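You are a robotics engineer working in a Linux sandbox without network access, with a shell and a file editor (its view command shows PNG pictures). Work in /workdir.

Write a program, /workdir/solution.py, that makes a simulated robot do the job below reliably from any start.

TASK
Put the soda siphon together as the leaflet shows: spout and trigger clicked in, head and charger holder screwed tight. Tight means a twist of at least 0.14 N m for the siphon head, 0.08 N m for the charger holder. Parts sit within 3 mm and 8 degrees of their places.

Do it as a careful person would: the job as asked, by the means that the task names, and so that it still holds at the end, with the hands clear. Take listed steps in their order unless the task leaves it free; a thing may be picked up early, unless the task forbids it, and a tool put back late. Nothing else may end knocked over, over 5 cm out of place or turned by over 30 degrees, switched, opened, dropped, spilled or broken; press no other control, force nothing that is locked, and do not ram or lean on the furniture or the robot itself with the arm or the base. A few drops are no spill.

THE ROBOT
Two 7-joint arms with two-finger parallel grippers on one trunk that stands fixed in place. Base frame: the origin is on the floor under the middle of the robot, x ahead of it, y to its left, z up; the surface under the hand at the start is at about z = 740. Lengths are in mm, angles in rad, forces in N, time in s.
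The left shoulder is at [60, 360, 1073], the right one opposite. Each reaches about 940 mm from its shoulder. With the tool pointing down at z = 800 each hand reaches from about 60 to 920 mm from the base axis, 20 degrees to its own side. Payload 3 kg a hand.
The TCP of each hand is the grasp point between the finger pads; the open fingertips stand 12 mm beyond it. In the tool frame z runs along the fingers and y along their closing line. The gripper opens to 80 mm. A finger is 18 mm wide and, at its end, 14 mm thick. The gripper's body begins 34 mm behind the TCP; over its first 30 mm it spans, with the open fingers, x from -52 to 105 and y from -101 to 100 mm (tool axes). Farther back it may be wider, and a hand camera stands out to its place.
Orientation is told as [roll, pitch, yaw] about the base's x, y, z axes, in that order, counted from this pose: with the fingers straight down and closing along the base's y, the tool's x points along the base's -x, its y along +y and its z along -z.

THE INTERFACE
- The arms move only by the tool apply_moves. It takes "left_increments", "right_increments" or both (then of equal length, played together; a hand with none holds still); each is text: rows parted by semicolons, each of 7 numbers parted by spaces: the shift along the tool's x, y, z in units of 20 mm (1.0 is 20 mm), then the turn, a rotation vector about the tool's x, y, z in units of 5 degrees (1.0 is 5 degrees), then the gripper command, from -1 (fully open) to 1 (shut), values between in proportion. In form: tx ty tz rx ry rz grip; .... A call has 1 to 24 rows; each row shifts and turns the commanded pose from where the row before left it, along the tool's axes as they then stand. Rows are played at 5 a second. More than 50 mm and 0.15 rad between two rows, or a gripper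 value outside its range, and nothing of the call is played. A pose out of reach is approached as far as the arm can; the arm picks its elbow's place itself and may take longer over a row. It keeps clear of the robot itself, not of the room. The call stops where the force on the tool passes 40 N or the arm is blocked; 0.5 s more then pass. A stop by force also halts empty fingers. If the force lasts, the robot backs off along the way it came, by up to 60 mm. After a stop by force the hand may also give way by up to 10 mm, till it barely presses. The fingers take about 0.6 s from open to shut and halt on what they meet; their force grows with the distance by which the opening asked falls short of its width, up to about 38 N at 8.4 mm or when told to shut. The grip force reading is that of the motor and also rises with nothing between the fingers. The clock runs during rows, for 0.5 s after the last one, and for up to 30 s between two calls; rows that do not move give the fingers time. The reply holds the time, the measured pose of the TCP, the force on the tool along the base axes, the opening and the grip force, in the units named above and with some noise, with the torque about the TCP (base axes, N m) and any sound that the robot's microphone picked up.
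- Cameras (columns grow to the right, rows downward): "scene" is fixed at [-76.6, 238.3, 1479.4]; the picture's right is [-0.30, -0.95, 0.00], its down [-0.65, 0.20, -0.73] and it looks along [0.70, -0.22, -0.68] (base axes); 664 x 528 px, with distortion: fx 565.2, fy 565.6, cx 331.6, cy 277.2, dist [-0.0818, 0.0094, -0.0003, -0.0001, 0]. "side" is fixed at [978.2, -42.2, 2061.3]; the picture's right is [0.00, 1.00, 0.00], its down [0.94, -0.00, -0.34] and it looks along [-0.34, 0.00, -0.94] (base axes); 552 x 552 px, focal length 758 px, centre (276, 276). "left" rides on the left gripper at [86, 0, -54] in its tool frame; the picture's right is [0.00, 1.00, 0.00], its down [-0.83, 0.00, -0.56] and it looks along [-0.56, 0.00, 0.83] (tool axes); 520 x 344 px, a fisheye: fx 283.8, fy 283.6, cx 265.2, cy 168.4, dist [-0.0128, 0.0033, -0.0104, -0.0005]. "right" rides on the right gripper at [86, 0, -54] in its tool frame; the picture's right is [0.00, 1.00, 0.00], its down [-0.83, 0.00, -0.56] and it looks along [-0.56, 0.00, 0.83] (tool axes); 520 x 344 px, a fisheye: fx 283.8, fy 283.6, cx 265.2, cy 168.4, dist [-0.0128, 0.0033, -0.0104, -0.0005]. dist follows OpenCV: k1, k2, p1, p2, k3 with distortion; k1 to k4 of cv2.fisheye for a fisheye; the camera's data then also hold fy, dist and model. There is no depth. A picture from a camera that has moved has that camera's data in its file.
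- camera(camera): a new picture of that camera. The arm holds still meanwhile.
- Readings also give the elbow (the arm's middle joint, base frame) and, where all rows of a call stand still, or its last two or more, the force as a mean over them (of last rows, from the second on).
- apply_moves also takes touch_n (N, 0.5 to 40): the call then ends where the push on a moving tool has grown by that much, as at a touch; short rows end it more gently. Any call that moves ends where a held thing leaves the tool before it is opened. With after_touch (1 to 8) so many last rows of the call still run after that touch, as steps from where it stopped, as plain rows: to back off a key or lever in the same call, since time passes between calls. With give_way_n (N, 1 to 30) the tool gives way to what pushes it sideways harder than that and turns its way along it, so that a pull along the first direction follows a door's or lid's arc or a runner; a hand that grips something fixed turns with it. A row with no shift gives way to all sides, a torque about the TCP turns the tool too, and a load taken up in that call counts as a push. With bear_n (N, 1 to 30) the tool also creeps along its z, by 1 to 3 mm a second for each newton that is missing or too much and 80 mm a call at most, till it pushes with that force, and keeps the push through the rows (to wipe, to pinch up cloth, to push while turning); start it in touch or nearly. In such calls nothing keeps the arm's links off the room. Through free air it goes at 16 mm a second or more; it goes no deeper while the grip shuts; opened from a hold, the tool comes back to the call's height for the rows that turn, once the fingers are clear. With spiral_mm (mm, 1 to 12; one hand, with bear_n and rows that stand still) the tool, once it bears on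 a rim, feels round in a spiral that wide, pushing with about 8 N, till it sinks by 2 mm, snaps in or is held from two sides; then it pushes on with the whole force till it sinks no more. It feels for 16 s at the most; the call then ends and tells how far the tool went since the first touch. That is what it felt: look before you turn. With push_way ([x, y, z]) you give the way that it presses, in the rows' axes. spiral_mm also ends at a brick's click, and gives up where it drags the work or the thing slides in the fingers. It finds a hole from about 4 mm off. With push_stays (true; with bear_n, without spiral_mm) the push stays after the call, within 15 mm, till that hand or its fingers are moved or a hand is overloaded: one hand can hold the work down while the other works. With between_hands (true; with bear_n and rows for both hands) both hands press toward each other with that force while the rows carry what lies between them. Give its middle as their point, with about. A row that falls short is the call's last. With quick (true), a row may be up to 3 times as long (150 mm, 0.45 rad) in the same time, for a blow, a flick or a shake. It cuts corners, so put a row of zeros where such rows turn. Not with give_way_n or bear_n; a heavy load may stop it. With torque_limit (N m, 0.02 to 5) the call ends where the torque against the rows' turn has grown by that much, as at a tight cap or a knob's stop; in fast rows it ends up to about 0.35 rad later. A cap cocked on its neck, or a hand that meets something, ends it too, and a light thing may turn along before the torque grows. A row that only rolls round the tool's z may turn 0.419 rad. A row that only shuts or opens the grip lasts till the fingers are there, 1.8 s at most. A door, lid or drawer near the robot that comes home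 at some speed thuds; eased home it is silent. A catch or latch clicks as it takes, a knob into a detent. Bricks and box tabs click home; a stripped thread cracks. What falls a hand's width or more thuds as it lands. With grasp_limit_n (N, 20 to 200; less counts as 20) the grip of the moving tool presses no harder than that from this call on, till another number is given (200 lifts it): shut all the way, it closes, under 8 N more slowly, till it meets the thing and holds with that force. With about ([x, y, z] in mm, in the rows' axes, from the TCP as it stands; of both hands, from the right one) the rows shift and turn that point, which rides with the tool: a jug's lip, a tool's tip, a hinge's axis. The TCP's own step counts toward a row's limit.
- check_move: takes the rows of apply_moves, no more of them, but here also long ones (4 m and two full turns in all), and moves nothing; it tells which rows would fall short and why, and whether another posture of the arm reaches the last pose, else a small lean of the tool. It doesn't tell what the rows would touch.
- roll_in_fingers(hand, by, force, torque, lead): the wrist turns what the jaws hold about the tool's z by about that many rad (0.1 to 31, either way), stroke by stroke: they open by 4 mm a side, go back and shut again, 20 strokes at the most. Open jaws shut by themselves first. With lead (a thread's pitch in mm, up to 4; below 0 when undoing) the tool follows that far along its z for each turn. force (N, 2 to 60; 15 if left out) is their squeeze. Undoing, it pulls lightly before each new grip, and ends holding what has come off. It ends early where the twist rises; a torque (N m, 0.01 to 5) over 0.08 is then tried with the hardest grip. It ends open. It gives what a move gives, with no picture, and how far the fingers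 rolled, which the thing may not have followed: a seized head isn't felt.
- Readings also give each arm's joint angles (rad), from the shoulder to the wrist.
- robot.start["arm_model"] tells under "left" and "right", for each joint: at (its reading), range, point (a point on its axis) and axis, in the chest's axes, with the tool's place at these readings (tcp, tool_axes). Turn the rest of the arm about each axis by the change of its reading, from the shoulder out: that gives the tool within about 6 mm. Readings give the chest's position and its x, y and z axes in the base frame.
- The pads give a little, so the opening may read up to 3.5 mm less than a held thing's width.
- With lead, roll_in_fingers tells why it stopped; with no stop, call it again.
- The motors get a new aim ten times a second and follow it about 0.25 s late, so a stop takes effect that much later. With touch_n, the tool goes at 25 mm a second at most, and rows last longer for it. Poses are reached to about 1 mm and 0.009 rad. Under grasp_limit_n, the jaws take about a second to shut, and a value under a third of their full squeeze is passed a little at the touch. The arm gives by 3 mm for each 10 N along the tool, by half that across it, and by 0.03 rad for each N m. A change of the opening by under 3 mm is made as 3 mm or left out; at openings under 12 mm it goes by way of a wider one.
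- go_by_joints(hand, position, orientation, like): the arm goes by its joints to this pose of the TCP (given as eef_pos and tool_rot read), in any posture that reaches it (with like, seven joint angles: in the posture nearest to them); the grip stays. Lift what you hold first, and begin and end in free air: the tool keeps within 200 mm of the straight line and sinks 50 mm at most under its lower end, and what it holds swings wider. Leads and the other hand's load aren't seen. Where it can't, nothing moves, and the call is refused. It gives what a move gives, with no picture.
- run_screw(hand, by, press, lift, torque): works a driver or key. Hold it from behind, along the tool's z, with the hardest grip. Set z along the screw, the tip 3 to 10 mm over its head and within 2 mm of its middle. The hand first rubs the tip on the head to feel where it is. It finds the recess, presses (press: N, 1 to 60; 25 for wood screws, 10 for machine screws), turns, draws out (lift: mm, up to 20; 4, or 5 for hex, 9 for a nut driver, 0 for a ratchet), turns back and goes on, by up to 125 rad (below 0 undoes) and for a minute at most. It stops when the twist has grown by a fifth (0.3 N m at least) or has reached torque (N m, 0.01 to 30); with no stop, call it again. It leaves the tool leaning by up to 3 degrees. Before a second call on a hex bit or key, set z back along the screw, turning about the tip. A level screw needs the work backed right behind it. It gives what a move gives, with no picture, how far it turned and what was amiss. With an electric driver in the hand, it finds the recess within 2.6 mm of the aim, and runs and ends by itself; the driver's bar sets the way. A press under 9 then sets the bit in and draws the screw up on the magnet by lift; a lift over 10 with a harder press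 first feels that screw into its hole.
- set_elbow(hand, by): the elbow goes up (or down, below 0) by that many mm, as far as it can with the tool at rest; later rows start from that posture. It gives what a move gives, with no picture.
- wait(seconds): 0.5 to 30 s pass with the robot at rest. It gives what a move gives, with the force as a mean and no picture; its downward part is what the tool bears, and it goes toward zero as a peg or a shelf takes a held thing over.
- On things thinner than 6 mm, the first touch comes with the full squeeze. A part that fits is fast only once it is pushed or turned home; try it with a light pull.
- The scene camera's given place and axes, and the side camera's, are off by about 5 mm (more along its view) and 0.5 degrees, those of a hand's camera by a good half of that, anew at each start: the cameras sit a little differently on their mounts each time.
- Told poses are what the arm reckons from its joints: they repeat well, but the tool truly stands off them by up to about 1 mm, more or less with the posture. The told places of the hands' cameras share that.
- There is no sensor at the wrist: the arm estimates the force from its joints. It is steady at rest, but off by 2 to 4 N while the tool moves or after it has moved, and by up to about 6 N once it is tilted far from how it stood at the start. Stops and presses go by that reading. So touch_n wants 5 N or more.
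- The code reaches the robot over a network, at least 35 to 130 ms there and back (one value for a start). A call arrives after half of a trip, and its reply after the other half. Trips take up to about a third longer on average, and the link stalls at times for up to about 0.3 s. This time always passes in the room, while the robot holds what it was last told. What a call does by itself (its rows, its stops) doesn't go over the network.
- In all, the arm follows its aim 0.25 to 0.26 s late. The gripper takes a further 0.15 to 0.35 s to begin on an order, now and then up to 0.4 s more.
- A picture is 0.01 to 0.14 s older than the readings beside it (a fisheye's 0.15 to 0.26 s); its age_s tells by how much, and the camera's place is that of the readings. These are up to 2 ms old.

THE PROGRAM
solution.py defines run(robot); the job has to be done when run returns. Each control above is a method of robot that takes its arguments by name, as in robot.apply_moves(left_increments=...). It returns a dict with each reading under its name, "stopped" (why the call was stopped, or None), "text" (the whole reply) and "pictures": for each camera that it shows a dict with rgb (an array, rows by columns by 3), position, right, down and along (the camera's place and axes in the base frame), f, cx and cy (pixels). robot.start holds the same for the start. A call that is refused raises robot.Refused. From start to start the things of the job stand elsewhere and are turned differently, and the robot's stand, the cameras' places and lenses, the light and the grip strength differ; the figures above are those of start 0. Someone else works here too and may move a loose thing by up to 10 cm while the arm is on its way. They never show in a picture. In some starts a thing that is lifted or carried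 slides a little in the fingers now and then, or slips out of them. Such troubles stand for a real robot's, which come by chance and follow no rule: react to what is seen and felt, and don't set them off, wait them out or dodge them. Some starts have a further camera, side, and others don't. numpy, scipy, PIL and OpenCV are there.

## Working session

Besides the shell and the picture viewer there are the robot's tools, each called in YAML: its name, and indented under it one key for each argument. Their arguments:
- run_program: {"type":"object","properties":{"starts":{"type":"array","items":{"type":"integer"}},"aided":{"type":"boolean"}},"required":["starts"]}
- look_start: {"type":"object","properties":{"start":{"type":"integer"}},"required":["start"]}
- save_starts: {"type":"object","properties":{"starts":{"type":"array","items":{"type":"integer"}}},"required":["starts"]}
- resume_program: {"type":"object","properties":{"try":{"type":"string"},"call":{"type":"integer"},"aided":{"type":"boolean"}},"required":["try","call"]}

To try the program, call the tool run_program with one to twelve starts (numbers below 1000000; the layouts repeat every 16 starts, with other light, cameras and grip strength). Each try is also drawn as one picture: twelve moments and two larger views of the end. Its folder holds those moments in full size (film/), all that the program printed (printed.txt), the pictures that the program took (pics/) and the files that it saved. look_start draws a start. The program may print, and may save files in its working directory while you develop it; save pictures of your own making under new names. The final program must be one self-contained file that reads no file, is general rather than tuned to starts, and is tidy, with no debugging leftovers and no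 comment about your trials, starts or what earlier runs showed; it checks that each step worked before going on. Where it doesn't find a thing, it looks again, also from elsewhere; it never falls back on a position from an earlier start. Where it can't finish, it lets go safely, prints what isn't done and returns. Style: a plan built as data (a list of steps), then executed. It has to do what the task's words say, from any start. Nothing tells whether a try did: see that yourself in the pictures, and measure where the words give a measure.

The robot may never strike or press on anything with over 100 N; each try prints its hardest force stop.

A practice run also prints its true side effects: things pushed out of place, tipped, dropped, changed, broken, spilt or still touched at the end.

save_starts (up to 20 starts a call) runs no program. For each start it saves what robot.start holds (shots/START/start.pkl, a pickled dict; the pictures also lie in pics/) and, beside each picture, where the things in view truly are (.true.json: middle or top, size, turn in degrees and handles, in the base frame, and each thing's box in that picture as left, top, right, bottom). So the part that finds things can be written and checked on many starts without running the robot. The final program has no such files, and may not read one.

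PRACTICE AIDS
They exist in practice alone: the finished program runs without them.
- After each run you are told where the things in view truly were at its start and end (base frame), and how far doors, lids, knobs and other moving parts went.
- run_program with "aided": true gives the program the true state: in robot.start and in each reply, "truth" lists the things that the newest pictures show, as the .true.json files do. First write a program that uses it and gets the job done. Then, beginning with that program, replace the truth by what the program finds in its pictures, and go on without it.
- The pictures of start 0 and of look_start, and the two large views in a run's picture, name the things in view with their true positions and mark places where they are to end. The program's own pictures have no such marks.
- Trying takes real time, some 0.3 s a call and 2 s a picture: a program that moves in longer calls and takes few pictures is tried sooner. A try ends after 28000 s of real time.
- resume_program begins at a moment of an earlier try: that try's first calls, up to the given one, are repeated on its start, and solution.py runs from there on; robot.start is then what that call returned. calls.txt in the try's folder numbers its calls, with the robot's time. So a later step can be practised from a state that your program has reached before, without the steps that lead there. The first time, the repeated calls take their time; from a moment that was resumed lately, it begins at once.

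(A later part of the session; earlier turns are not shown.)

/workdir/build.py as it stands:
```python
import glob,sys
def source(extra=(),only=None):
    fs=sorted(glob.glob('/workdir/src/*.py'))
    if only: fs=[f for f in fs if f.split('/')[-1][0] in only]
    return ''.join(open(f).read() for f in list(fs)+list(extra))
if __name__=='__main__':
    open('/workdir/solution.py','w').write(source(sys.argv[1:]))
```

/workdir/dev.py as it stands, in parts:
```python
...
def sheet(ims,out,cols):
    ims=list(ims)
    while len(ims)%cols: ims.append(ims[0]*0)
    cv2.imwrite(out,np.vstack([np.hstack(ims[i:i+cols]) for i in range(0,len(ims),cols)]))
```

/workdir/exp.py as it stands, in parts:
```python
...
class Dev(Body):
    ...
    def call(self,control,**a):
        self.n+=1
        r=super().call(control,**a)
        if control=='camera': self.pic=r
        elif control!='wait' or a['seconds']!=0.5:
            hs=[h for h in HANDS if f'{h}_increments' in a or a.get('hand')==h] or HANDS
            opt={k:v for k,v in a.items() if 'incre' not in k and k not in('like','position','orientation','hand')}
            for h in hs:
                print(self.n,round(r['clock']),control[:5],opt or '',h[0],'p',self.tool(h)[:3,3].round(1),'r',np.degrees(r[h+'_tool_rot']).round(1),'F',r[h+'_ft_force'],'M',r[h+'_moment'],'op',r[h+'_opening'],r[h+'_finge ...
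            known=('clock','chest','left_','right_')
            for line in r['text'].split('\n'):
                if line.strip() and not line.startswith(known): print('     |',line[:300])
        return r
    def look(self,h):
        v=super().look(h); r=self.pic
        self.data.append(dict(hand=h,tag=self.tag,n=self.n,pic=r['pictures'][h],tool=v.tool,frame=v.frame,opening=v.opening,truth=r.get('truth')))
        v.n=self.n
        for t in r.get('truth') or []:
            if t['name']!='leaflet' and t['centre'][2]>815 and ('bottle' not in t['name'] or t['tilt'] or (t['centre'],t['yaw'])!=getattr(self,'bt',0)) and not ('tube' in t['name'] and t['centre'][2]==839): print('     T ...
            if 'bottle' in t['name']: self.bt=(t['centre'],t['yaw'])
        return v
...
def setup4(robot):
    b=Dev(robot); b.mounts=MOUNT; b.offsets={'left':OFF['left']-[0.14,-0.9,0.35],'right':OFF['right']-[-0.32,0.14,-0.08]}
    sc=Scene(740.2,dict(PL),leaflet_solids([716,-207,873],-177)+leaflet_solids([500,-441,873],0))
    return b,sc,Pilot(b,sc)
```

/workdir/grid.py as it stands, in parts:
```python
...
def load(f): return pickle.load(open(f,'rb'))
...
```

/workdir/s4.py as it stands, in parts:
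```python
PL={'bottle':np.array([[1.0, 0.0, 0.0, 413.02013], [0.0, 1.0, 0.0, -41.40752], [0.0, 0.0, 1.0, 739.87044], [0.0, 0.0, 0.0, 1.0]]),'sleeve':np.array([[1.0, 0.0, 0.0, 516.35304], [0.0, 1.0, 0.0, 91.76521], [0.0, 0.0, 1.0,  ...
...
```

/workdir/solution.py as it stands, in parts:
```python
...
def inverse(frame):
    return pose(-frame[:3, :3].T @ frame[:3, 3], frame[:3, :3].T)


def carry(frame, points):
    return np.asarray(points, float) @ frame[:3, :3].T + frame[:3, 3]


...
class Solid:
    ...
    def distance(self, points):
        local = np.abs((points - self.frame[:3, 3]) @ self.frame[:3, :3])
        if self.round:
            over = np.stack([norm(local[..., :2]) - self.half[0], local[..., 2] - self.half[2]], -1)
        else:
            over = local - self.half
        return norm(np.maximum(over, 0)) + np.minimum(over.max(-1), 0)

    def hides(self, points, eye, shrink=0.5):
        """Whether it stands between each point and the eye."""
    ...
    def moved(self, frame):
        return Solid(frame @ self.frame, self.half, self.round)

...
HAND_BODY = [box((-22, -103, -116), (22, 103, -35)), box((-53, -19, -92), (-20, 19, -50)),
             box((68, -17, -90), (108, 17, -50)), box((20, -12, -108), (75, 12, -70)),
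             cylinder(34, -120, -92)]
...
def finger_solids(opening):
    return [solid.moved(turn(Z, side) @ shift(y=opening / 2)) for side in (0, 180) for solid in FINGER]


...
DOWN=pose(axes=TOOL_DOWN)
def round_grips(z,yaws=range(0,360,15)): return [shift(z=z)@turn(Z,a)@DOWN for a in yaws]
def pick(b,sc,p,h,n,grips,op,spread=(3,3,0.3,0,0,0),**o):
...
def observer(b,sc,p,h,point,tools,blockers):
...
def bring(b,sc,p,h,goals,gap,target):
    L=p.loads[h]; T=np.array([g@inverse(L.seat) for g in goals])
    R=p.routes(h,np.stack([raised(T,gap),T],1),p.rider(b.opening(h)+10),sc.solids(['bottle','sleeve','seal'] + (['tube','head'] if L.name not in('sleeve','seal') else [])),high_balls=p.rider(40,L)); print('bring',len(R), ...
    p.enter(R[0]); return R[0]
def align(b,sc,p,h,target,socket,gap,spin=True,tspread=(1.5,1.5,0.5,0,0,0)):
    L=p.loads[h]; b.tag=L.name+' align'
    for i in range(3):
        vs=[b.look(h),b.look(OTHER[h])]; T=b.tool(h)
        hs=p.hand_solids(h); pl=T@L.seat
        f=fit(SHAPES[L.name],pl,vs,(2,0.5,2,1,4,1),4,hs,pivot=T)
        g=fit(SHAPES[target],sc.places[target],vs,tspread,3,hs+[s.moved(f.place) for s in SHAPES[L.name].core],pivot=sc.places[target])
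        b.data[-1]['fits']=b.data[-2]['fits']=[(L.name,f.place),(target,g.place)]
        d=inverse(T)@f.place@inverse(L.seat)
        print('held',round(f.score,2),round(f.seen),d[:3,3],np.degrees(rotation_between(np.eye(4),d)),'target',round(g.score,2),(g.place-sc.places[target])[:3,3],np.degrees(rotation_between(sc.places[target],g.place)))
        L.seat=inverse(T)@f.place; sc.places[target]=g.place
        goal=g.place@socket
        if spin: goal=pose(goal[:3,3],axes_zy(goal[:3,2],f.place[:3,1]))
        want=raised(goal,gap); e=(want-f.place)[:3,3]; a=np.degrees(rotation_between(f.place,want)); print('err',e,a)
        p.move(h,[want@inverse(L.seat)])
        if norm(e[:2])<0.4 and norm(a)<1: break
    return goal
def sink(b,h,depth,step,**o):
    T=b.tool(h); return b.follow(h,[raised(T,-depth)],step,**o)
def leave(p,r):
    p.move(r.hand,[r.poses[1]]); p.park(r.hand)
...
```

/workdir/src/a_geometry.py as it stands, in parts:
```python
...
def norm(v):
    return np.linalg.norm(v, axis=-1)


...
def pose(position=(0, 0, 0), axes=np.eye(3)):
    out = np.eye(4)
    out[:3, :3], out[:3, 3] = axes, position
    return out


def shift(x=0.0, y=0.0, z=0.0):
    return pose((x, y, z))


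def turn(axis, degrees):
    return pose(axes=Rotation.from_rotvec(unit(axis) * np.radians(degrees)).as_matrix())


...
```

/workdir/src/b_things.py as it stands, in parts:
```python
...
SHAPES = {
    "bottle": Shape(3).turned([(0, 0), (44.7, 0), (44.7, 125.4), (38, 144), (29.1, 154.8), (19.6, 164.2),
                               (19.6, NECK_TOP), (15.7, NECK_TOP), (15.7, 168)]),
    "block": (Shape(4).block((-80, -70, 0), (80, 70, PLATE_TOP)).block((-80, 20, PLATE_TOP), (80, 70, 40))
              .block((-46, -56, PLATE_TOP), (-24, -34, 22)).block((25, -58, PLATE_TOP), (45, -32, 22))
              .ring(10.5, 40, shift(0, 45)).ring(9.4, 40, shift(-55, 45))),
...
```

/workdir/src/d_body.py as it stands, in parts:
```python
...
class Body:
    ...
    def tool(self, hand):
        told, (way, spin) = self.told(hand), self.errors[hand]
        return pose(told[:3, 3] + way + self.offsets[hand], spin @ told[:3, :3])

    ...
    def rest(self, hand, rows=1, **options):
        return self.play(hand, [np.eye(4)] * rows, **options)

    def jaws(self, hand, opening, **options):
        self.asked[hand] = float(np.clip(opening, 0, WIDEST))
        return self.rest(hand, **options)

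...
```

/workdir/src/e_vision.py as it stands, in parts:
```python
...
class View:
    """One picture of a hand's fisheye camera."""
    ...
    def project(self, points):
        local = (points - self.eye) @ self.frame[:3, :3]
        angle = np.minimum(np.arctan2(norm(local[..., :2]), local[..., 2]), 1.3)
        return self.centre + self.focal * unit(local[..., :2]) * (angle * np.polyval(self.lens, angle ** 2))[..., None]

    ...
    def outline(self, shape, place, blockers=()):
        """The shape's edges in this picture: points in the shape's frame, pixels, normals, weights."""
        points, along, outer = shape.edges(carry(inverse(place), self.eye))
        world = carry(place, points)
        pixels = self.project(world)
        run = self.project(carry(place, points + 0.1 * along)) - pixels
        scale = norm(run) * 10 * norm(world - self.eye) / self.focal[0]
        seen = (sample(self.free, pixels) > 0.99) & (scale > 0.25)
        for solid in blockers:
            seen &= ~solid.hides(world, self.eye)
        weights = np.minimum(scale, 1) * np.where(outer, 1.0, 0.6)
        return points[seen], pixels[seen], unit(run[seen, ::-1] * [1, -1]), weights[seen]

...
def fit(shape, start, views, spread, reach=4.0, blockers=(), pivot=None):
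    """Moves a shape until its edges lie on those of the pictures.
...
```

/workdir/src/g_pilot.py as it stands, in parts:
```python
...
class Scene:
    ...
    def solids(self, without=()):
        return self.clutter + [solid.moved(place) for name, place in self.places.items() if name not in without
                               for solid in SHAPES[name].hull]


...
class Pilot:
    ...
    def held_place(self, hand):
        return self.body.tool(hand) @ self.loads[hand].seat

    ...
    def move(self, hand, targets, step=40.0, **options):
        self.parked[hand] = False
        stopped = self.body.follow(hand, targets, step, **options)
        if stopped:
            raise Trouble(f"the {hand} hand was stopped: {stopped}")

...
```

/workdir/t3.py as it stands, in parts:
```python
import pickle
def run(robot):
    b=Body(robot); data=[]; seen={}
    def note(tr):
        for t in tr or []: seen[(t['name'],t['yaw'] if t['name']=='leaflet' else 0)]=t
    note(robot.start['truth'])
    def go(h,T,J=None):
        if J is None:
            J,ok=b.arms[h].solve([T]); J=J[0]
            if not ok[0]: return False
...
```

```bash
cd /workdir && grep -v "joints allow" runs/008_start4/printed.txt | grep -v "| stopped" | cut -c1-210 | grep -v "go_by" | head -150
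```

```text
1 1 apply  r p [ 571.3 -190.2 1087.6] r [0. 0. 0.] F [1.7, 0.7, 0.4] M [-0.13, 0.26, -0.19] op 80.0 0.0 q7 0.32  
routes 13 0.14 21 3.58351893845611
4 8 apply  l p [515.9  91.9 875.7] r [ -0.1  -0.1 -45. ] F [-1.4, 1.4, -1.7] M [-0.14, -0.04, -0.05] op 80.0 0.0 q7 -0.24  
     T siphon bottle [413.0, -42.0, 830.0] -35.0 0 [740.0, 920.0]
fit sleeve 0.63 [-0.2  -0.09  0.01]
7 10 apply  l p [515.9  91.1 876.1] r [ -0.1  -0.1 -45. ] F [-1.3, 1.4, -1.8] M [-0.14, -0.04, -0.05] op 49.9 0.1 q7 -0.24  
8 11 apply  l p [516.7  91.9 825.9] r [  0.3   0.2 -45. ] F [1.1, 0.4, 1.2] M [-0.02, 0.15, -0.06] op 49.9 0.0 q7 -0.24  
9 12 apply  l p [516.4  91.4 810.6] r [ -0.1   0.1 -44.6] F [-0.2, -0.4, 0.2] M [0.04, 0.1, 0.06] op 49.9 0.0 q7 -0.24  
10 14 apply {'grasp_limit_n': 20} l p [516.5  91.6 810.5] r [ -0.1   0.1 -44.6] F [-0.1, -0.1, 0.1] M [0.02, 0.1, 0.06] op 28.6 18.6 q7 -0.24  
11 15 apply  l p [516.5  91.6 810.5] r [ -0.1   0.1 -44.6] F [-0.2, -0.3, 0.4] M [0.04, 0.1, 0.06] op 28.6 18.6 q7 -0.24  
12 16 apply  l p [515.7  91.6 850.4] r [ -0.1  -0.3 -45.1] F [-0.8, 0.5, -1.4] M [-0.07, -0.1, -0.02] op 28.6 18.9 q7 -0.25  
bring 22 0
13 18 apply  l p [ 514.5   89.7 1145.2] r [ -0.1  -0.2 -45.1] F [0.7, 1.8, -0.9] M [-0.27, 0.19, 0.0] op 28.6 18.1 q7 -0.26  
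15 22 apply  l p [413.3 -40.9 997.1] r [  0.2   0.2 -45. ] F [-0.5, 2.7, -1.1] M [-0.35, -0.03, 0.06] op 28.5 18.1 q7 0.07  
observer 8 0.82 [ 413.02 -193.24 1040.75] 8.077430853832634
17 26 apply  r p [ 413.2 -192.5 1040.8] r [ -0.1 -30.6  90.1] F [1.7, -1.0, -0.4] M [-0.13, 0.0, 0.02] op 80.0 0.1 q7 -1.72  
     T white filler sleeve [413.0, -41.0, 958.0] 88.0 0 [926.0, 990.0]
     T white filler sleeve [413.0, -41.0, 958.0] 88.0 0 [926.0, 990.0]
held 0.82 195 [-0.51 -0.01 -0.25] [ 0.06  0.24 -0.  ] target 0.64 [ 0.27  3.11 -0.17] [0. 0. 0.]
err [-0.1   2.21 -0.41] [-0.6 -0.3 -0. ]
22 30 apply  l p [412.1 -38.8 996.3] r [ -0.1  -0.2 -45. ] F [0.0, 1.5, 0.5] M [-0.17, -0.05, 0.04] op 28.5 17.9 q7 0.06  
     T white filler sleeve [412.0, -39.0, 958.0] 88.0 0 [926.0, 989.0]
     T white filler sleeve [412.0, -39.0, 958.0] 88.0 0 [926.0, 989.0]
held 0.71 198 [-0.02  0.08  0.41] [-0.14 -0.01 -0.  ] target 0.67 [ 0.11  1.23 -0.3 ] [0. 0. 0.]
err [ 0.96  2.11 -0.21] [ 0.01 -0.03  0.  ]
27 33 apply  l p [413.1 -37.1 996.8] r [ -0.1  -0.2 -45. ] F [-0.3, 1.1, 0.4] M [-0.18, -0.1, -0.02] op 28.5 17.9 q7 0.06  
     T white filler sleeve [413.0, -38.0, 957.0] 88.0 0 [926.0, 989.0]
     T white filler sleeve [413.0, -38.0, 957.0] 88.0 0 [926.0, 989.0]
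held 0.8 199 [-0.62 -0.03 -0.27] [-0.08  0.54  0.  ] target 0.67 [ 0.04  0.36 -0.39] [0. 0. 0.]
err [ 0.24  0.89 -0.63] [-0.43 -0.39 -0.  ]
32 36 apply  l p [412.4 -35.9 995.6] r [  0.   -0.7 -45. ] F [-1.4, -0.2, 0.0] M [-0.03, -0.18, -0.04] op 28.5 17.9 q7 0.06  
33 38 apply {'touch_n': 6} l p [412.7 -36.3 981.4] r [  0.   -0.7 -45. ] F [0.7, 2.5, -0.3] M [-0.23, 0.15, 0.08] op 28.5 17.7 q7 0.06 STOP stopped in row 5 (left hand): the force on the tool changed by as much
     T white filler sleeve [413.0, -36.0, 942.0] 88.0 0 [911.0, 974.0]
36 40 apply  l p [412.3 -35.7 981.4] r [  0.1  -1.2 -45.1] F [-0.3, 2.2, -0.9] M [-0.27, -0.04, 0.0] op 45.4 0.1 q7 0.07  
     | heard: thud
37 41 apply  l p [ 412.3  -35.5 1041.4] r [  0.1  -1.2 -45.1] F [-1.2, 0.3, 0.4] M [0.01, -0.14, -0.08] op 45.4 0.0 q7 0.06  
38 42 apply  l p [ 412.1  -35.4 1041.3] r [  0.1  -1.2 -44.6] F [-2.3, 0.3, -0.2] M [-0.01, -0.28, -0.04] op 80.0 0.1 q7 0.07  
41 44 apply  r p [ 413.1 -253.3 1041.3] r [ -0.3 -30.9  90.2] F [2.6, 0.9, 1.2] M [-0.29, 0.33, 0.04] op 80.0 0.2 q7 -1.81  
42 45 apply  r p [ 412.9 -253.2 1088.8] r [ -0.3 -30.7  90.1] F [1.1, 1.6, -1.3] M [-0.19, 0.16, -0.14] op 80.0 0.1 q7 -1.73  
routes 13 0.1 22 2.9589366475895496
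44 48 apply  l p [ 413.2  -35.  1087.8] r [  0.1  -1.2 -44.6] F [-0.5, 1.9, -1.9] M [-0.32, 0.02, -0.04] op 80.0 0.0 q7 0.07  
46 52 apply  l p [298.4  48.7 821.9] r [  0.    0.2 -30. ] F [-1.9, 0.1, -0.7] M [-0.05, -0.21, -0.01] op 80.0 0.0 q7 0.41  
fit seal 0.77 [-0.09  0.04  0.  ]
49 54 apply  l p [298.6  48.4 822. ] r [ -0.1   0.1 -30. ] F [-1.4, 0.2, -0.8] M [-0.04, -0.19, 0.0] op 49.9 0.0 q7 0.41  
50 56 apply  l p [299.6  49.5 771.3] r [  0.   -0.1 -29.9] F [-1.4, 0.8, -0.4] M [-0.04, -0.05, 0.01] op 49.9 0.0 q7 0.44  
51 56 apply  l p [298.7  49.1 756.5] r [  0.   -0.1 -29.9] F [-0.5, 1.7, 0.0] M [-0.29, -0.15, 0.06] op 49.9 0.0 q7 0.45  
52 58 apply {'grasp_limit_n': 20} l p [298.6  49.1 756.4] r [  0.   -0.1 -29.9] F [-0.5, 1.4, 0.1] M [-0.24, -0.15, 0.07] op 26.6 16.8 q7 0.45  
53 59 apply  l p [298.6  49.1 756.4] r [  0.   -0.1 -29.9] F [-0.3, 1.7, 0.2] M [-0.27, -0.14, 0.07] op 26.6 17.0 q7 0.45  
54 60 apply  l p [298.6  48.9 796.8] r [  0.   -0.1 -30. ] F [-0.6, 0.8, -1.7] M [-0.12, -0.05, -0.08] op 26.6 16.9 q7 0.43  
bring 22 0
55 62 apply  l p [ 298.4   48.8 1090.5] r [  0.    0.  -29.9] F [0.7, -0.3, -2.7] M [0.09, 0.12, -0.07] op 26.6 16.6 q7 0.38  
57 65 apply  l p [413.3 -37.1 941.9] r [  0.   -0.2 -29.9] F [0.0, 1.6, 0.7] M [-0.26, 0.01, 0.09] op 26.6 17.0 q7 0.33  
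observer 9 0.51 [ 452.74 -183.36 1039.9 ] 8.077430853832636
59 70 apply  r p [ 452.6 -183.1 1039.8] r [  0.  -30.7 105. ] F [3.9, -0.5, 0.5] M [0.0, 0.22, 0.04] op 80.0 0.1 q7 -1.96  
     T orange seal [413.0, -37.0, 931.0] 79.0 1 [926.0, 936.0]
     T orange seal [413.0, -37.0, 931.0] 79.0 1 [926.0, 936.0]
held 0.7 75 [-0.56  0.04 -0.95] [-0.1   0.66  0.  ] target 0.62 [-1.3   0.16 -0.16] [0. 0. 0.]
err [-1.17  0.84 -1.06] [-0.35 -0.48 -0.  ]
64 73 apply  l p [411.9 -36.7 941.1] r [  0.   -0.6 -30. ] F [-2.1, 1.8, -1.3] M [-0.22, -0.24, -0.15] op 26.6 16.5 q7 0.33  
     T orange seal [412.0, -37.0, 930.0] 79.0 1 [925.0, 935.0]
     T orange seal [412.0, -37.0, 930.0] 79.0 1 [925.0, 935.0]
held 0.66 75 [ 0.91 -0.07  0.57] [ 0.33 -1.42  0.  ] target 0.62 [-0.07  0.2  -0.14] [0. 0. 0.]
err [-0.    0.01  0.4 ] [ 0.91  1.   -0.01]
69 76 apply  l p [412.2 -36.4 941. ] r [  0.1   0.6 -29.9] F [-2.2, 0.6, -1.7] M [-0.13, -0.19, 0.01] op 26.6 16.3 q7 0.33  
     T orange seal [412.0, -37.0, 930.0] 79.0 1 [925.0, 935.0]
     T orange seal [412.0, -37.0, 930.0] 79.0 1 [925.0, 935.0]
held 0.68 75 [-0.18  0.02 -0.  ] [ 0.33 -1.73  0.01] target 0.63 [-0.01 -0.09 -0.14] [0. 0. 0.]
err [0.03 0.2  0.3 ] [ 1.38  1.33 -0.02]
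74 79 apply  l p [412.1 -36.6 941.3] r [  0.7   2.7 -29.9] F [0.3, 1.1, -1.2] M [-0.16, 0.11, 0.01] op 26.6 16.0 q7 0.33  
75 81 apply {'touch_n': 8} l p [412.4 -36.8 935.1] r [  0.7   2.7 -29.9] F [-1.0, 0.2, -1.0] M [-0.01, -0.01, 0.09] op 26.6 16.8 q7 0.33 STOP stopped in row 6 (left hand): the force on the tool changed by as mu
76 82 apply  l p [412.5 -36.8 935.1] r [  0.7   2.7 -29.9] F [-0.8, 0.4, -1.1] M [-0.03, 0.0, 0.1] op 26.6 16.9 q7 0.33  
     T orange seal [413.0, -37.0, 924.0] 79.0 3 [919.0, 930.0]
79 84 apply  l p [412.5 -36.8 935.1] r [  0.7   2.7 -29.9] F [-0.7, 0.3, -1.2] M [-0.03, 0.01, 0.1] op 44.6 0.0 q7 0.33  
80 85 apply  l p [412.3 -36.9 949.7] r [  0.7   2.7 -30. ] F [-0.7, 1.8, -3.7] M [-0.23, 0.11, -0.01] op 44.6 0.1 q7 0.33  
     T orange seal [413.0, -40.0, 920.0] 67.0 45 [903.0, 937.0]
83 88 apply  l p [412.3 -36.8 950.1] r [  0.7   2.7 -29.9] F [-0.3, 2.0, -2.5] M [-0.24, 0.09, -0.04] op 0.0 7.3 q7 0.33  
84 90 apply {'touch_n': 15} l p [413.1 -36.8 945. ] r [  0.7   2.7 -29.9] F [-0.9, 1.2, 1.1] M [-0.14, -0.08, 0.0] op 0.0 8.1 q7 0.33 STOP stopped in row 8 (left hand): the force on the tool changed by as much 
85 91 apply  l p [412.3 -36.7 945.1] r [  0.7   2.7 -29.9] F [0.2, 1.2, -0.1] M [-0.1, 0.02, 0.04] op 0.0 7.8 q7 0.33  
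     T orange seal [413.0, -40.0, 920.0] 69.0 39 [904.0, 936.0]
88 93 apply  l p [ 412.2  -36.7 1005.3] r [  0.7   2.6 -30. ] F [-0.7, 0.8, 0.0] M [-0.03, -0.01, -0.1] op 0.0 7.9 q7 0.32  
89 95 apply  l p [ 412.2  -36.7 1005.3] r [  0.7   2.7 -29.9] F [-0.8, 1.8, 0.3] M [-0.2, 0.0, -0.06] op 79.8 0.0 q7 0.32  
     T orange seal [413.0, -40.0, 920.0] 69.0 39 [904.0, 936.0]
92 97 apply  r p [ 468.1 -241.4 1040.1] r [  0.  -30.9 105.1] F [1.2, 3.6, 1.4] M [-0.61, 0.19, 0.05] op 80.0 0.1 q7 -2.05  
93 98 apply  r p [ 468.3 -241.9 1089.1] r [  0.  -30.7 104.9] F [1.5, 1.3, 0.4] M [-0.38, 0.12, -0.04] op 80.0 0.1 q7 -1.98  
routes 23 0.05 0 3.58351893845611
95 102 apply  l p [ 412.   -36.2 1087.8] r [  0.7   2.6 -29.9] F [0.4, 1.6, -0.3] M [-0.2, 0.07, -0.1] op 79.8 0.0 q7 0.32  
97 106 apply  l p [609.9  36.7 992.7] r [-0.3 -0.1  0.2] F [-2.2, 0.4, 0.2] M [-0.06, -0.28, 0.07] op 79.8 0.1 q7 0.53  
     T orange seal [413.0, -40.0, 920.0] 69.0 39 [904.0, 936.0]
fit tube 0.55 [ 0.87 -0.81 -0.08]
100 109 apply  l p [610.3  36.8 992.7] r [ 0.  -0.3  0.3] F [-2.5, 0.9, 0.1] M [-0.13, -0.2, -0.04] op 39.0 0.0 q7 0.54  
101 110 apply  l p [608.7  36.2 941.5] r [-0.4 -0.1  0.3] F [-2.6, 0.9, 0.2] M [0.04, -0.17, 0.18] op 39.0 0.1 q7 0.54  
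102 111 apply  l p [608.6  35.8 926.5] r [-0.7 -0.6 -0.2] F [-1.1, 2.1, -1.3] M [-0.23, -0.13, 0.18] op 39.0 0.1 q7 0.53  
103 112 apply {'grasp_limit_n': 200} l p [608.7  36.  926.5] r [-0.5 -0.8 -0.1] F [-1.3, 1.5, -1.6] M [-0.09, -0.09, 0.02] op 17.1 23.6 q7 0.53  
104 113 apply  l p [608.7  36.  926.5] r [-0.5 -0.8 -0.1] F [-1.4, 1.3, -1.5] M [-0.07, -0.09, 0.02] op 17.1 23.3 q7 0.53  
105 115 apply  l p [609.5  35.7 967.1] r [-0.2 -0.4 -0.1] F [1.9, 3.3, -1.6] M [-0.27, 0.15, -0.14] op 17.1 24.9 q7 0.53  
bring 22 0
106 117 apply  l p [ 609.1   35.1 1254.2] r [-0.2 -0.4 -0.2] F [-0.3, 1.6, -2.3] M [-0.12, -0.04, -0.11] op 17.1 23.4 q7 0.54  
108 120 apply  l p [ 411.8  -35.6 1104.8] r [0.2 0.2 0. ] F [-0.1, 1.2, 0.3] M [-0.06, 0.09, 0.1] op 17.1 24.1 q7 0.83  
observer 5 0.79 [ 412.06 -188.27 1039.46] 7.28107663889005
110 124 apply  r p [ 411.1 -188.6 1039.2] r [  0.1 -30.7  89.8] F [3.6, 1.0, 0.6] M [-0.2, 0.12, 0.1] op 80.0 0.0 q7 -1.72  
     T orange seal [413.0, -42.0, 915.0] 75.0 0 [911.0, 920.0]
     T dip tube [410.0, -35.0, 1018.0] 178.0 2 [926.0, 1109.0]
     T orange seal [413.0, -42.0, 915.0] 75.0 0 [911.0, 920.0]
     T dip tube [410.0, -35.0, 1018.0] 178.0 2 [926.0, 1109.0]
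held 0.75 219 [-0.76 -0.04 -0.94] [ 0.27  1.02 -0.  ] target 0.66 [ 1.68 -0.37 -0.27] [0. 0. 0.]
err [ 4.89 -0.26 -1.79] [ 0.1  -1.32  0.  ]
115 127 apply  l p [ 412.9  -36.9 1103. ] r [ 0.4 -1.1  0. ] F [0.0, 1.0, -0.6] M [-0.12, 0.08, 0.06] op 17.1 23.7 q7 0.85  
     T orange seal [413.0, -42.0, 915.0] 75.0 0 [911.0, 920.0]
     T dip tube [413.0, -35.0, 1016.0] 178.0 1 [924.0, 1107.0]
     T orange seal [413.0, -42.0, 915.0] 75.0 0 [911.0, 920.0]
     T dip tube [413.0, -35.0, 1016.0] 178.0 1 [924.0, 1107.0]
held 0.82 221 [ 0.06 -0.05 -1.09] [ 0.42  0.01 -0.  ] target 0.66 [ 0.04 -0.   -0.3 ] [0. 0. 0.]
err [ 0.31  0.76 -1.23] [ 0.23  0.04 -0.  ]
120 130 apply  l p [ 413.3  -36.1 1102.1] r [ 0.5 -1.1  0. ] F [0.9, 2.7, -0.3] M [-0.21, 0.11, 0.13] op 17.1 23.4 q7 0.85  
     T orange seal [413.0, -42.0, 915.0] 75.0 0 [911.0, 920.0]
     T dip tube [414.0, -34.0, 1015.0] 178.0 1 [923.0, 1106.0]
     T orange seal [413.0, -42.0, 915.0] 75.0 0 [911.0, 920.0]
     T dip tube [414.0, -34.0, 1015.0] 178.0 1 [923.0, 1106.0]
held 0.81 219 [ 0.25 -0.03 -1.99] [ 0.17 -0.17 -0.  ] target 0.66 [ 0.01  0.16 -0.21] [0. 0. 0.]
err [-0.38  0.69 -2.12] [ 0.42  0.2  -0.  ]
125 133 apply  l p [ 414.   -36.6 1099.6] r [ 1.2 -0.9  0. ] F [1.8, 0.4, -1.6] M [-0.03, 0.26, 0.0] op 17.1 23.9 q7 0.85  
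126 135 apply {'touch_n': 6} l p [ 413.7  -37.1 1098.2] r [ 1.2 -0.9  0. ] F [-0.4, 1.0, -0.8] M [-0.12, -0.07, 0.07] op 17.1 24.0 q7 0.85 STOP stopped in row 3 (left hand): the force on the tool changed by as 
127 136 apply {'touch_n': 12} l p [ 414.2  -37.4 1098.1] r [ 1.2 -1.   0. ] F [-0.1, 0.9, 0.5] M [-0.09, -0.07, -0.04] op 17.1 24.1 q7 0.85 STOP stopped in row 1 (left hand): the force on the tool changed by as
128 137 apply  l p [ 413.3  -36.9 1098.1] r [ 1.1 -1.   0. ] F [1.4, 1.4, -0.4] M [-0.17, 0.02, -0.02] op 17.1 24.0 q7 0.85  
     T orange seal [413.0, -42.0, 915.0] 75.0 0 [911.0, 920.0]
     T dip tube [413.0, -34.0, 1011.0] 177.0 2 [920.0, 1102.0]
131 139 apply  l p [ 413.4  -37.  1097. ] r [ 1.2 -1.   0. ] F [0.6, 1.2, -1.1] M [-0.05, 0.08, 0.05] op 40.2 0.1 q7 0.85  
132 140 apply  l p [ 414.1  -37.1 1157.6] r [ 1.1 -1.   0. ] F [-0.3, 0.7, -1.4] M [-0.12, -0.07, -0.15] op 40.2 0.1 q7 0.84  
133 141 apply  l p [ 413.4  -36.6 1157.6] r [ 1.1 -1.   0. ] F [0.0, 0.6, -0.5] M [-0.11, -0.18, -0.14] op 80.0 0.1 q7 0.84  
     | heard: thud
     T orange seal [413.0, -42.0, 915.0] 75.0 0 [911.0, 920.0]
136 143 apply  r p [ 412.2 -248.1 1039.5] r [ -0.1 -31.   89.9] F [3.6, 2.9, 0.6] M [-0.41, 0.33, 0.08] op 80.0 0.2 q7 -1.81  
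137 144 apply  r p [ 412.2 -248.6 1089. ] r [  0.1 -30.7  89.7] F [2.9, -0.2, 0.5] M [-0.12, 0.26, -0.03] op 80.0 0.1 q7 -1.72  
```

```bash
cd /workdir && cat >> dev.py <<'E'
def loadv(f):
    V=[]
    for d in pickle.load(open(f,'rb')):
        v=View(d['pic'],d['hand'],d['tool'],d['opening']); v.frame=d['frame']; v.tag=d['tag']; v.n=d['n']; v.truth=d.get('truth'); v.fits=d.get('fits',[]); V.append(v)
    return V
def drawfits(v,fits,half=100,scale=2.5,centre=None,text=''):
    c=v.project(np.array(centre,float)) if centre is not None else np.array([260,172]); x0,y0=np.round(c).astype(int)-half
    im=cv2.warpAffine(v.rgb[:,:,::-1],np.array([[scale,0,-(x0-0.5)*scale-0.5],[0,scale,-(y0-0.5)*scale-0.5]],float),(int(2*half*scale),int(2*half*scale)),flags=cv2.INTER_CUBIC)
    for k,(n,P) in enumerate(fits):
        for p in v.outline(SHAPES[n],P)[1]:
            q=(p-[x0-0.5,y0-0.5])*scale-0.5; cv2.circle(im,(int(round(q[0])),int(round(q[1]))),1,[(0,255,0),(255,0,255),(0,255,255),(255,255,0)][k%4],-1)
    cv2.putText(im,text,(3,13),0,0.45,(0,255,255),1)
    return im
E
python3 -c "
from dev import *
exec(open('s4.py').read())
V=loadv('runs/008_start4/data.pkl')
A=[v for v in V if 'align' in v.tag and v.fits]
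sheet([drawfits(v,v.fits+[('bottle',PL['bottle'])],110,2.2,(413,-41,905),f'{v.n} {v.tag}') for v in A[:2]+A[6:8]+A[12:14]],'v/a1.png',3)
"; ls -la --time-style=full-iso runs/008_start4 runs/008_start4/pics | head -30
```

```text
runs/008_start4:
total 16832
drwxr-xr-x  4 agent agent     4096 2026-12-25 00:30:53.499262817 +0000 .
drwxr-xr-x 13 agent agent     4096 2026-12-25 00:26:05.083275770 +0000 ..
-rw-r--r--  1 agent agent     2770 1970-01-01 00:00:00.000000000 +0000 calls.txt
-rw-r--r--  1 agent agent 15639282 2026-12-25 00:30:36.847263565 +0000 data.pkl
drwxr-xr-x  2 agent agent     4096 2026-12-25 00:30:53.487262818 +0000 film
-rw-r--r--  1 agent agent  1499752 1970-01-01 00:00:00.000000000 +0000 film.png
drwxr-xr-x  2 agent agent     4096 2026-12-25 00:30:32.988418979 +0000 pics
-rw-r--r--  1 agent agent    20422 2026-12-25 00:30:36.828930438 +0000 printed.txt
-rw-r--r--  1 agent agent    49016 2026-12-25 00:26:05.088755023 +0000 solution.py

runs/008_start4/pics:
total 8320
drwxr-xr-x 2 agent agent   4096 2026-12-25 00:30:32.988418979 +0000 .
drwxr-xr-x 4 agent agent   4096 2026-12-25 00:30:53.499262817 +0000 ..
-rw-r--r-- 1 agent agent    272 1970-01-01 00:00:00.000000000 +0000 000_left.json
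-rw-r--r-- 1 agent agent 259572 1970-01-01 00:00:00.000000000 +0000 000_left.png
-rw-r--r-- 1 agent agent    270 1970-01-01 00:00:00.000000000 +0000 000_right.json
-rw-r--r-- 1 agent agent 241447 1970-01-01 00:00:00.000000000 +0000 000_right.png
-rw-r--r-- 1 agent agent    275 1970-01-01 00:00:00.000000000 +0000 000_scene.json
-rw-r--r-- 1 agent agent 515872 1970-01-01 00:00:00.000000000 +0000 000_scene.png
-rw-r--r-- 1 agent agent    194 1970-01-01 00:00:00.000000000 +0000 000_side.json
-rw-r--r-- 1 agent agent 421610 1970-01-01 00:00:00.000000000 +0000 000_side.png
-rw-r--r-- 1 agent agent    275 1970-01-01 00:00:00.000000000 +0000 007_left.json
-rw-r--r-- 1 agent agent 236436 1970-01-01 00:00:00.000000000 +0000 007_left.png
-rw-r--r-- 1 agent agent    272 1970-01-01 00:00:00.000000000 +0000 023_left.json
-rw-r--r-- 1 agent agent 247038 1970-01-01 00:00:00.000000000 +0000 023_left.png
-rw-r--r-- 1 agent agent    274 1970-01-01 00:00:00.000000000 +0000 025_right.json
-rw-r--r-- 1 agent agent 226421 1970-01-01 00:00:00.000000000 +0000 025_right.png
```

View /workdir/v/a1.png

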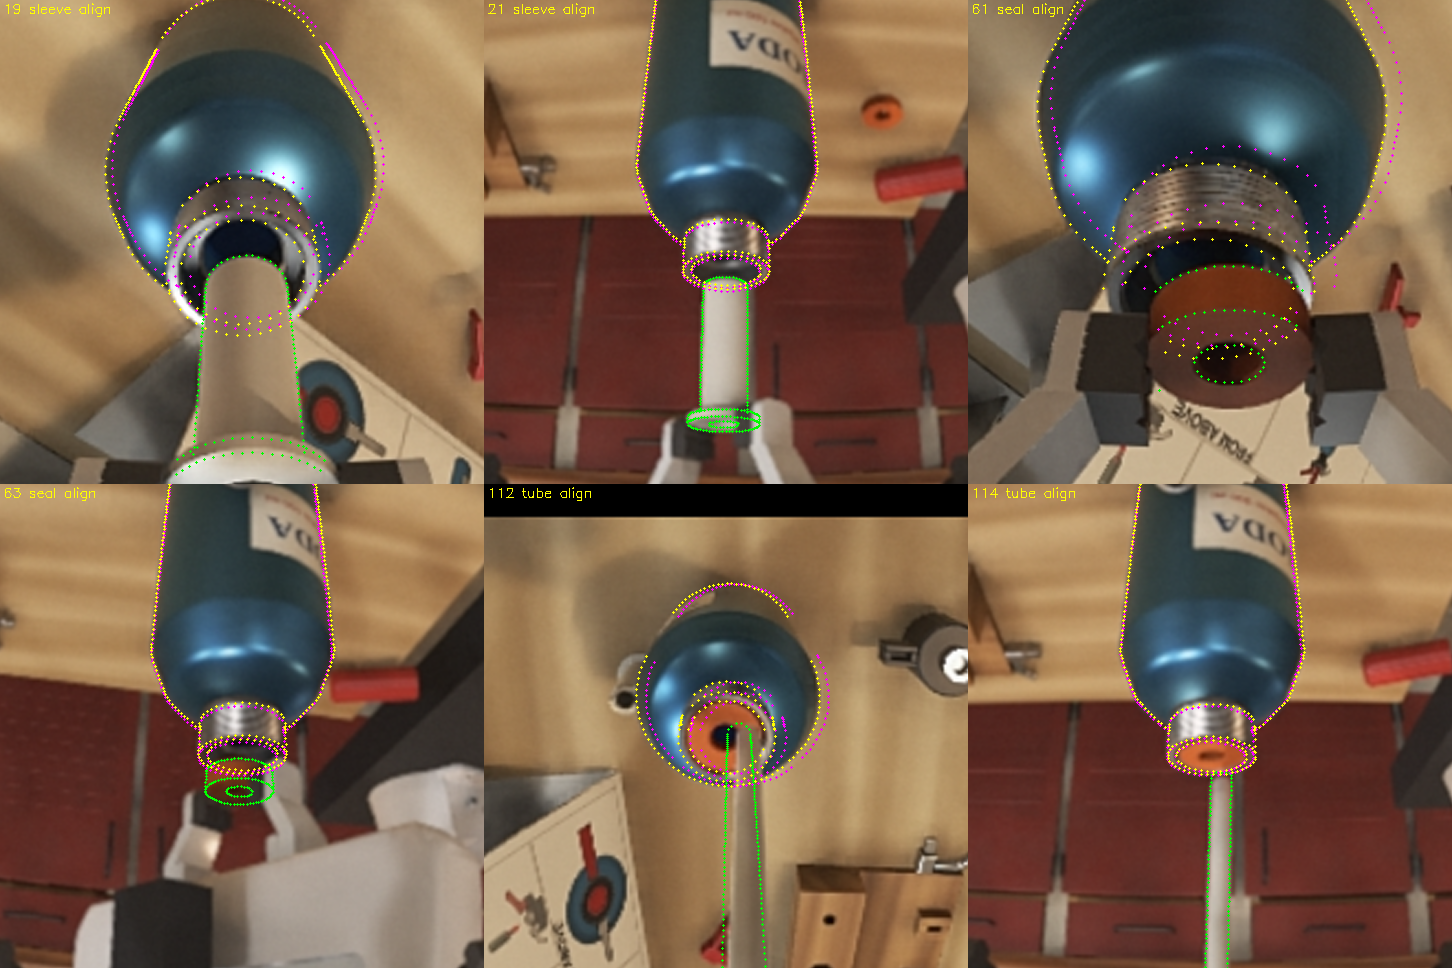

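```bash
cd /workdir && for d in runs/00[678]_*; do echo $d $(stat -c %y $d/solution.py | cut -c12-19) $(stat -c %y $d/printed.txt | cut -c12-19) $(stat -c %y $d/film | cut -c12-19) $(wc -l < $d/calls.txt) $(grep -c camera $d/calls.txt) $(tail -1 $d/calls.txt); done
python3 - <<'E'
s=open('/workdir/src/e_vision.py').read()
s=s.replace('''        for solid in blockers:
            seen &= ~solid.hides(world, self.eye)
''','''        for solid in blockers:
            if solid.distance(self.eye) > 10:
                seen &= ~solid.hides(world, self.eye)
''')
open('/workdir/src/e_vision.py','w').write(s)
E
python3 -c "
from dev import *
exec(open('s4.py').read())
V=loadv('runs/008_start4/data.pkl')
A=[v for v in V if 'align' in v.tag and v.fits]
for a,b in zip(A[::2],A[1::2]):
    hs=[s.moved(a.tool) for s in HAND_BODY+finger_solids(a.opening)]
    n,P=a.fits[0]
    f=fit(SHAPES[n],P,[a,b],(2,0.5,2,1,4,1),4,hs,pivot=a.tool)
    g=fit(SHAPES['bottle'],PL['bottle'],[a,b],(1.5,1.5,0.5,0,0,0),3,hs+[s.moved(f.place) for s in SHAPES[n].core])
    t=[t for t in a.truth if n in t['name']][0]
    print(n,round(f.score,2),carry(f.place,SHAPES[n].middle),t['centre'],f.place[:3,2],t['tilt'],(inverse(a.tool)@f.place)[:3,3],round(g.score,2),g.place[:3,3])
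"
```

```text
runs/006_start0 23:53:05 23:54:57 23:55:08 65 21 65 80.3 s camera
runs/006_start12 23:53:02 23:54:51 23:55:03 65 21 65 77.0 s camera
runs/006_start2 23:53:02 23:54:51 23:55:03 65 21 65 77.5 s camera
runs/006_start3 23:53:02 23:55:15 23:55:28 71 23 71 96.2 s camera
runs/007_start11 00:03:00 00:03:00 00:13:50 308 68 308 512.0 s apply_moves
runs/007_start4 00:03:00 00:03:01 00:13:40 308 68 308 492.1 s apply_moves
runs/008_start4 00:26:05 00:30:36 00:30:53 138 29 138 146.3 s go_by_joints
sleeve 0.79 [413.43 -40.55 958.41] [413.0, -41.0, 958.0] [-0.  0.  1.] 0 [-0.4  -0.12 69.95] 0.62 [413.16 -41.52 739.44]
sleeve 0.74 [412.33 -39.14 957.97] [412.0, -39.0, 958.0] [-0.    0.01  1.  ] 0 [-0.56 -0.11 70.21] 0.63 [413.28 -41.58 739.62]
sleeve 0.77 [413.11 -37.62 957.85] [413.0, -38.0, 957.0] [-0.    0.02  1.  ] 0 [-0.58 -0.14 70.19] 0.62 [413.04 -41.78 739.48]
seal 0.66 [413.23 -36.92 931.22] [413.0, -37.0, 931.0] [ 0.01 -0.01  1.  ] 1 [ 0.01  0.45 15.25] 0.58 [413.45 -41.69 739.48]
seal 0.64 [412.96 -37.07 930.03] [412.0, -37.0, 930.0] [-0.05  0.04  1.  ] 1 [-1.23 -0.32 15.39] 0.58 [413.66 -41.49 739.54]
seal 0.67 [412.85 -37.14 929.87] [412.0, -37.0, 930.0] [-0.05  0.05  1.  ] 1 [-1.75 -0.26 15.48] 0.6 [413.38 -41.48 739.45]
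tube 0.7 [ 410.99  -34.85 1017.5 ] [410.0, -35.0, 1018.0] [ 0.02 -0.02  1.  ] 2 [  2.41   2.22 178.61] 0.62 [413.11 -41.7  739.45]
tube 0.72 [ 413.4   -35.05 1015.86] [413.0, -35.0, 1016.0] [-0.   -0.02  1.  ] 1 [  2.35   2.02 178.31] 0.63 [413.15 -41.52 739.47]
tube 0.71 [ 413.84  -34.25 1014.99] [414.0, -34.0, 1015.0] [-0.01 -0.02  1.  ] 1 [  1.94   2.03 177.88] 0.61 [413.07 -41.54 739.51]
```

```bash
cd /workdir && python3 - <<'E'
s=open('e1.py').read()
head,run=s.split('def run(robot):')
head=head.replace('''        p.move(h,[want@inverse(L.seat)])
        if norm(e[:2])<0.4 and norm(a)<1: break
    return goal
''','''        if norm(a)>1.5: p.move(h,[want@inverse(L.seat)])
        if norm(e[:2])<2 and norm(a)<3: break
        settle(b,p,h,want[:3,3],tip)
    return goal
def settle(b,p,h,point,tip=(0,0,0),tol=0.3):
    for i in range(5):
        e=point-carry(p.held_place(h),tip); print('   settle',e)
        if norm(e[:2])<tol and abs(e[2])<1: break
        p.move(h,[pose(e)@b.tool(h)])
''').replace("def align(b,sc,p,h,target,socket,gap,spin=True,","def align(b,sc,p,h,target,socket,gap,tip=(0,0,0),spin=True,").replace("want[:3,3],tip","carry(want,tip),tip")
open('lib1.py','w').write(head)
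E
sed -i "s/known=('clock','chest','left_','right_')/known=('clock','chest','left_','right_','left joints','right joints','stopped in')/; s/r\['stopped'\] or '')/(r['stopped'] or '')[:90])/" exp.py
cat > e1.py <<'E'
def run(robot):
    b,sc,p=setup4(robot); h='left'; o='right'
    try:
        spins=lambda G:[G@turn(Z,a) for a in range(0,360,15)]
        neck=lambda: carry(sc.places['bottle'],(0,0,185))
        # sleeve
        pick(b,sc,p,h,'sleeve',round_grips(63-5+12),50,grasp_limit_n=20)
        r=bring(b,sc,p,h,spins(sc.places['bottle']@shift(z=180-63+6)),64,'bottle')
        ob=observer(b,sc,p,h,neck(),r.poses[1:],sc.solids(['bottle']))
        g=align(b,sc,p,h,'bottle',shift(z=180),7)
        settle(b,p,h,g[:3,3]-8*Z)
        sink(b,h,63-6-8,5,touch_n=6); b.jaws(h,45); p.loads[h]=None; sink(b,h,-60,40); b.jaws(h,80); b.tag='sleeve done'; b.look(h); leave(p,ob)
        # seal
        pick(b,sc,p,h,'seal',round_grips(4+12),50,grasp_limit_n=20)
        r=bring(b,sc,p,h,spins(sc.places['bottle']@shift(z=177)),10,'bottle')
        ob=observer(b,sc,p,h,neck(),r.poses[1:],sc.solids(['bottle']))
        g=align(b,sc,p,h,'bottle',shift(z=180),7)
        settle(b,p,h,g[:3,3]+1.5*Z)
        sink(b,h,1.5+3.5,2,touch_n=8); b.look(o); b.jaws(h,45); p.loads[h]=None; sink(b,h,-15,40); b.look(o); b.jaws(h,0); sink(b,h,25,2,touch_n=10); b.rest(h,3)
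        sink(b,h,-60,40); b.jaws(h,80); b.tag='seal done'; b.look(h); leave(p,ob)
        # tube
        pick(b,sc,p,h,'tube',round_grips(179),40,spread=(2,2,0.3,1,1,0),grasp_limit_n=200)
        r=bring(b,sc,p,h,spins(sc.places['bottle']@shift(z=180-168.5)),175.5,'bottle')
        ob=observer(b,sc,p,h,neck(),r.poses[1:],sc.solids(['bottle']))
        g=align(b,sc,p,h,'bottle',shift(z=180),7)
        settle(b,p,h,g[:3,3]+2*Z)
        st=sink(b,h,12,3,touch_n=6)
        if st: b.look(o); b.rest(h,3,bear_n=5,spiral_mm=4); b.look(o)
        sink(b,h,170,20,touch_n=12); b.look(o); b.jaws(h,40); p.loads[h]=None; sink(b,h,-60,40); b.jaws(h,80); b.tag='tube done'; b.look(o); leave(p,ob)
        sc.places['tube']=sc.places['bottle']@shift(z=180-168.5)
        # head
        pick(b,sc,p,h,'head',[shift(z=30)@turn(Z,a)@DOWN for a in (90,-90)],70,spread=(2,2,0.3,0,0,3))
        r=bring(b,sc,p,h,spins(sc.places['bottle']@shift(z=170)),30,'bottle')
        ob=observer(b,sc,p,h,neck(),r.poses[1:],sc.solids(['bottle','tube']))
        g=align(b,sc,p,h,'bottle',shift(z=180),20)
        settle(b,p,h,g[:3,3]+3*Z)
        st=sink(b,h,25,2,touch_n=6); b.look(o)
    finally:
        pickle.dump(b.data,open('data.pkl','wb'))
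E
python3 build.py s4.py exp.py lib1.py e1.py
```

```text
(no output)
```

run_program:
  starts: [4]
  aided: true

```text
start 4: the program ran to its end; ended at 170 s after 136 calls; force stops 0; side effects: sf head is still touched; picture: runs/009_start4/film.png
truly, at the start (base frame, mm): siphon bottle middle [413.0, -42.0, 830.0], turned -35.0 degrees; white filler sleeve middle [516.0, 91.0, 771.0], turned 86.0 degrees; orange seal middle [299.0, 49.0, 744.0], turned 80.0 degrees; dip tube middle [609.0, 35.0, 839.0], turned 178.0 degrees; soda charger middle [815.0, 106.0, 772.0], turned 34.0 degrees; siphon head middle [406.0, 98.0, 768.0], turned 180.0 degrees; steel spout middle [571.0, 134.0, 746.0], turned 84.0 degrees; red trigger middle [654.0, -41.0, 747.0], turned 61.0 degrees; charger holder middle [252.0, 120.0, 755.0], turned 22.0 degrees; leaflet middle [716.0, -207.0, 873.0], turned -177.0 degrees; leaflet middle [500.0, -441.0, 873.0], turned 0.0 degrees; drying block middle [666.0, 78.0, 760.0], turned 178.0 degrees
truly, at the end (base frame, mm): siphon bottle middle [413.0, -42.0, 830.0], turned -35.0 degrees; white filler sleeve middle [413.0, -42.0, 883.0], turned 85.0 degrees; orange seal middle [414.0, -42.0, 919.0], turned 76.0 degrees; dip tube middle [415.0, -42.0, 846.0], turned 178.0 degrees; soda charger middle [815.0, 106.0, 772.0], turned 34.0 degrees; siphon head middle [413.0, -44.0, 939.0], turned -179.0 degrees; steel spout middle [571.0, 134.0, 746.0], turned 84.0 degrees; red trigger middle [654.0, -41.0, 747.0], turned 61.0 degrees; charger holder middle [252.0, 120.0, 755.0], turned 22.0 degrees; leaflet middle [716.0, -207.0, 873.0], turned -177.0 degrees; drying block middle [666.0, 78.0, 760.0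], turned 178.0 degrees; leaflet middle [500.0, -441.0, 873.0], turned 0.0 degrees
q7 -0.93  
121 150 apply  l p [405.4 101.3 810.7] r [ -0.1   0.1 -90.1] F [-0.7, 1.7, -3.0] M [-0.21, -0.03, -0.06] op 49.8 24.0 q7 -0.93  
bring 22 0
122 152 apply  l p [ 404.6  100.8 1105.3] r [ -0.1   0.1 -90.1] F [-1.2, 0.5, -0.9] M [-0.08, -0.05, -0.07] op 49.8 24.0 q7 -0.94  
123 155 go_by  l p [ 412.9  -42.3 1105.5] r [ -0.1   0.1 -90.1] F [0.4, 2.0, -1.3] M [-0.23, 0.16, 0.04] op 49.8 24.4 q7 -0.72  
124 157 apply  l p [413.5 -42.  969.2] r [  0.2   0.  -89.6] F [1.4, 0.8, -0.4] M [-0.19, 0.29, 0.0] op 49.8 24.3 q7 -0.7  
observer 10 0.78 [ 520.38 -148.8  1039.95] 8.077430853832634
125 161 go_by  r p [ 563.6 -191.  1089.7] r [ -0.1 -30.9 135.2] F [1.3, 0.3, 1.7] M [-0.2, 0.04, 0.11] op 80.0 0.1 q7 -2.31  
126 162 apply  r p [ 519.1 -148.7 1039.1] r [  0.  -30.8 135. ] F [2.5, 1.8, 1.6] M [-0.32, 0.12, 0.13] op 80.0 0.1 q7 -2.28  
     T white filler sleeve [414.0, -42.0, 882.0] 85.0 0 [851.0, 914.0]
     T orange seal [414.0, -42.0, 918.0] 76.0 0 [914.0, 923.0]
     T dip tube [415.0, -42.0, 846.0] 178.0 0 [755.0, 937.0]
     T siphon head [414.0, -44.0, 966.0] -179.0 0 [938.0, 995.0]
     T white filler sleeve [414.0, -42.0, 882.0] 85.0 0 [851.0, 914.0]
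     T orange seal [414.0, -42.0, 918.0] 76.0 0 [914.0, 923.0]
     T dip tube [415.0, -42.0, 846.0] 178.0 0 [755.0, 937.0]
     T siphon head [414.0, -44.0, 966.0] -179.0 0 [938.0, 995.0]
held 0.62 562 [0.48 0.03 0.34] [ 0.11 -0.01 -0.21] target 0.59 [ 0.06 -0.6   0.12] [0. 0. 0.]
err [-0.5  -0.6   0.34] [ 0.03  0.04 -0.  ]
   settle [ -0.5   -0.6  -16.66]
131 165 apply  l p [413.2 -41.8 952.1] r [  0.2   0.  -89.6] F [-0.4, -0.3, 0.9] M [0.05, 0.0, -0.07] op 49.8 23.7 q7 -0.7  
   settle [-0.2  -0.7   0.44]
132 166 apply  l p [412.3 -43.2 953.1] r [  0.2   0.  -89.6] F [-0.4, 1.0, 0.1] M [-0.12, 0.05, -0.01] op 49.8 24.4 q7 -0.7  
   settle [ 0.7   0.7  -0.56]
133 167 apply  l p [413.1 -42.3 951.8] r [  0.2   0.  -89.6] F [-0.5, -0.6, 0.3] M [0.14, 0.03, 0.08] op 49.8 24.1 q7 -0.7  
   settle [-0.1  -0.2   0.74]
134 169 apply {'touch_n': 6} l p [413.1 -42.  941.7] r [  0.2   0.  -89.6] F [0.1, 2.0, -1.7] M [-0.24, 0.05, 0.16] op 49.8 24.1 q7 -0.7 STOP stopped in row 9 (left hand): the force on the tool changed by as much as was asked; the c
     T white filler sleeve [413.0, -42.0, 883.0] 85.0 0 [851.0, 914.0]
     T orange seal [414.0, -42.0, 919.0] 76.0 0 [914.0, 923.0]
     T dip tube [415.0, -42.0, 846.0] 178.0 0 [755.0, 937.0]
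     T siphon head [413.0, -44.0, 939.0] -179.0 0 [911.0, 967.0]
```

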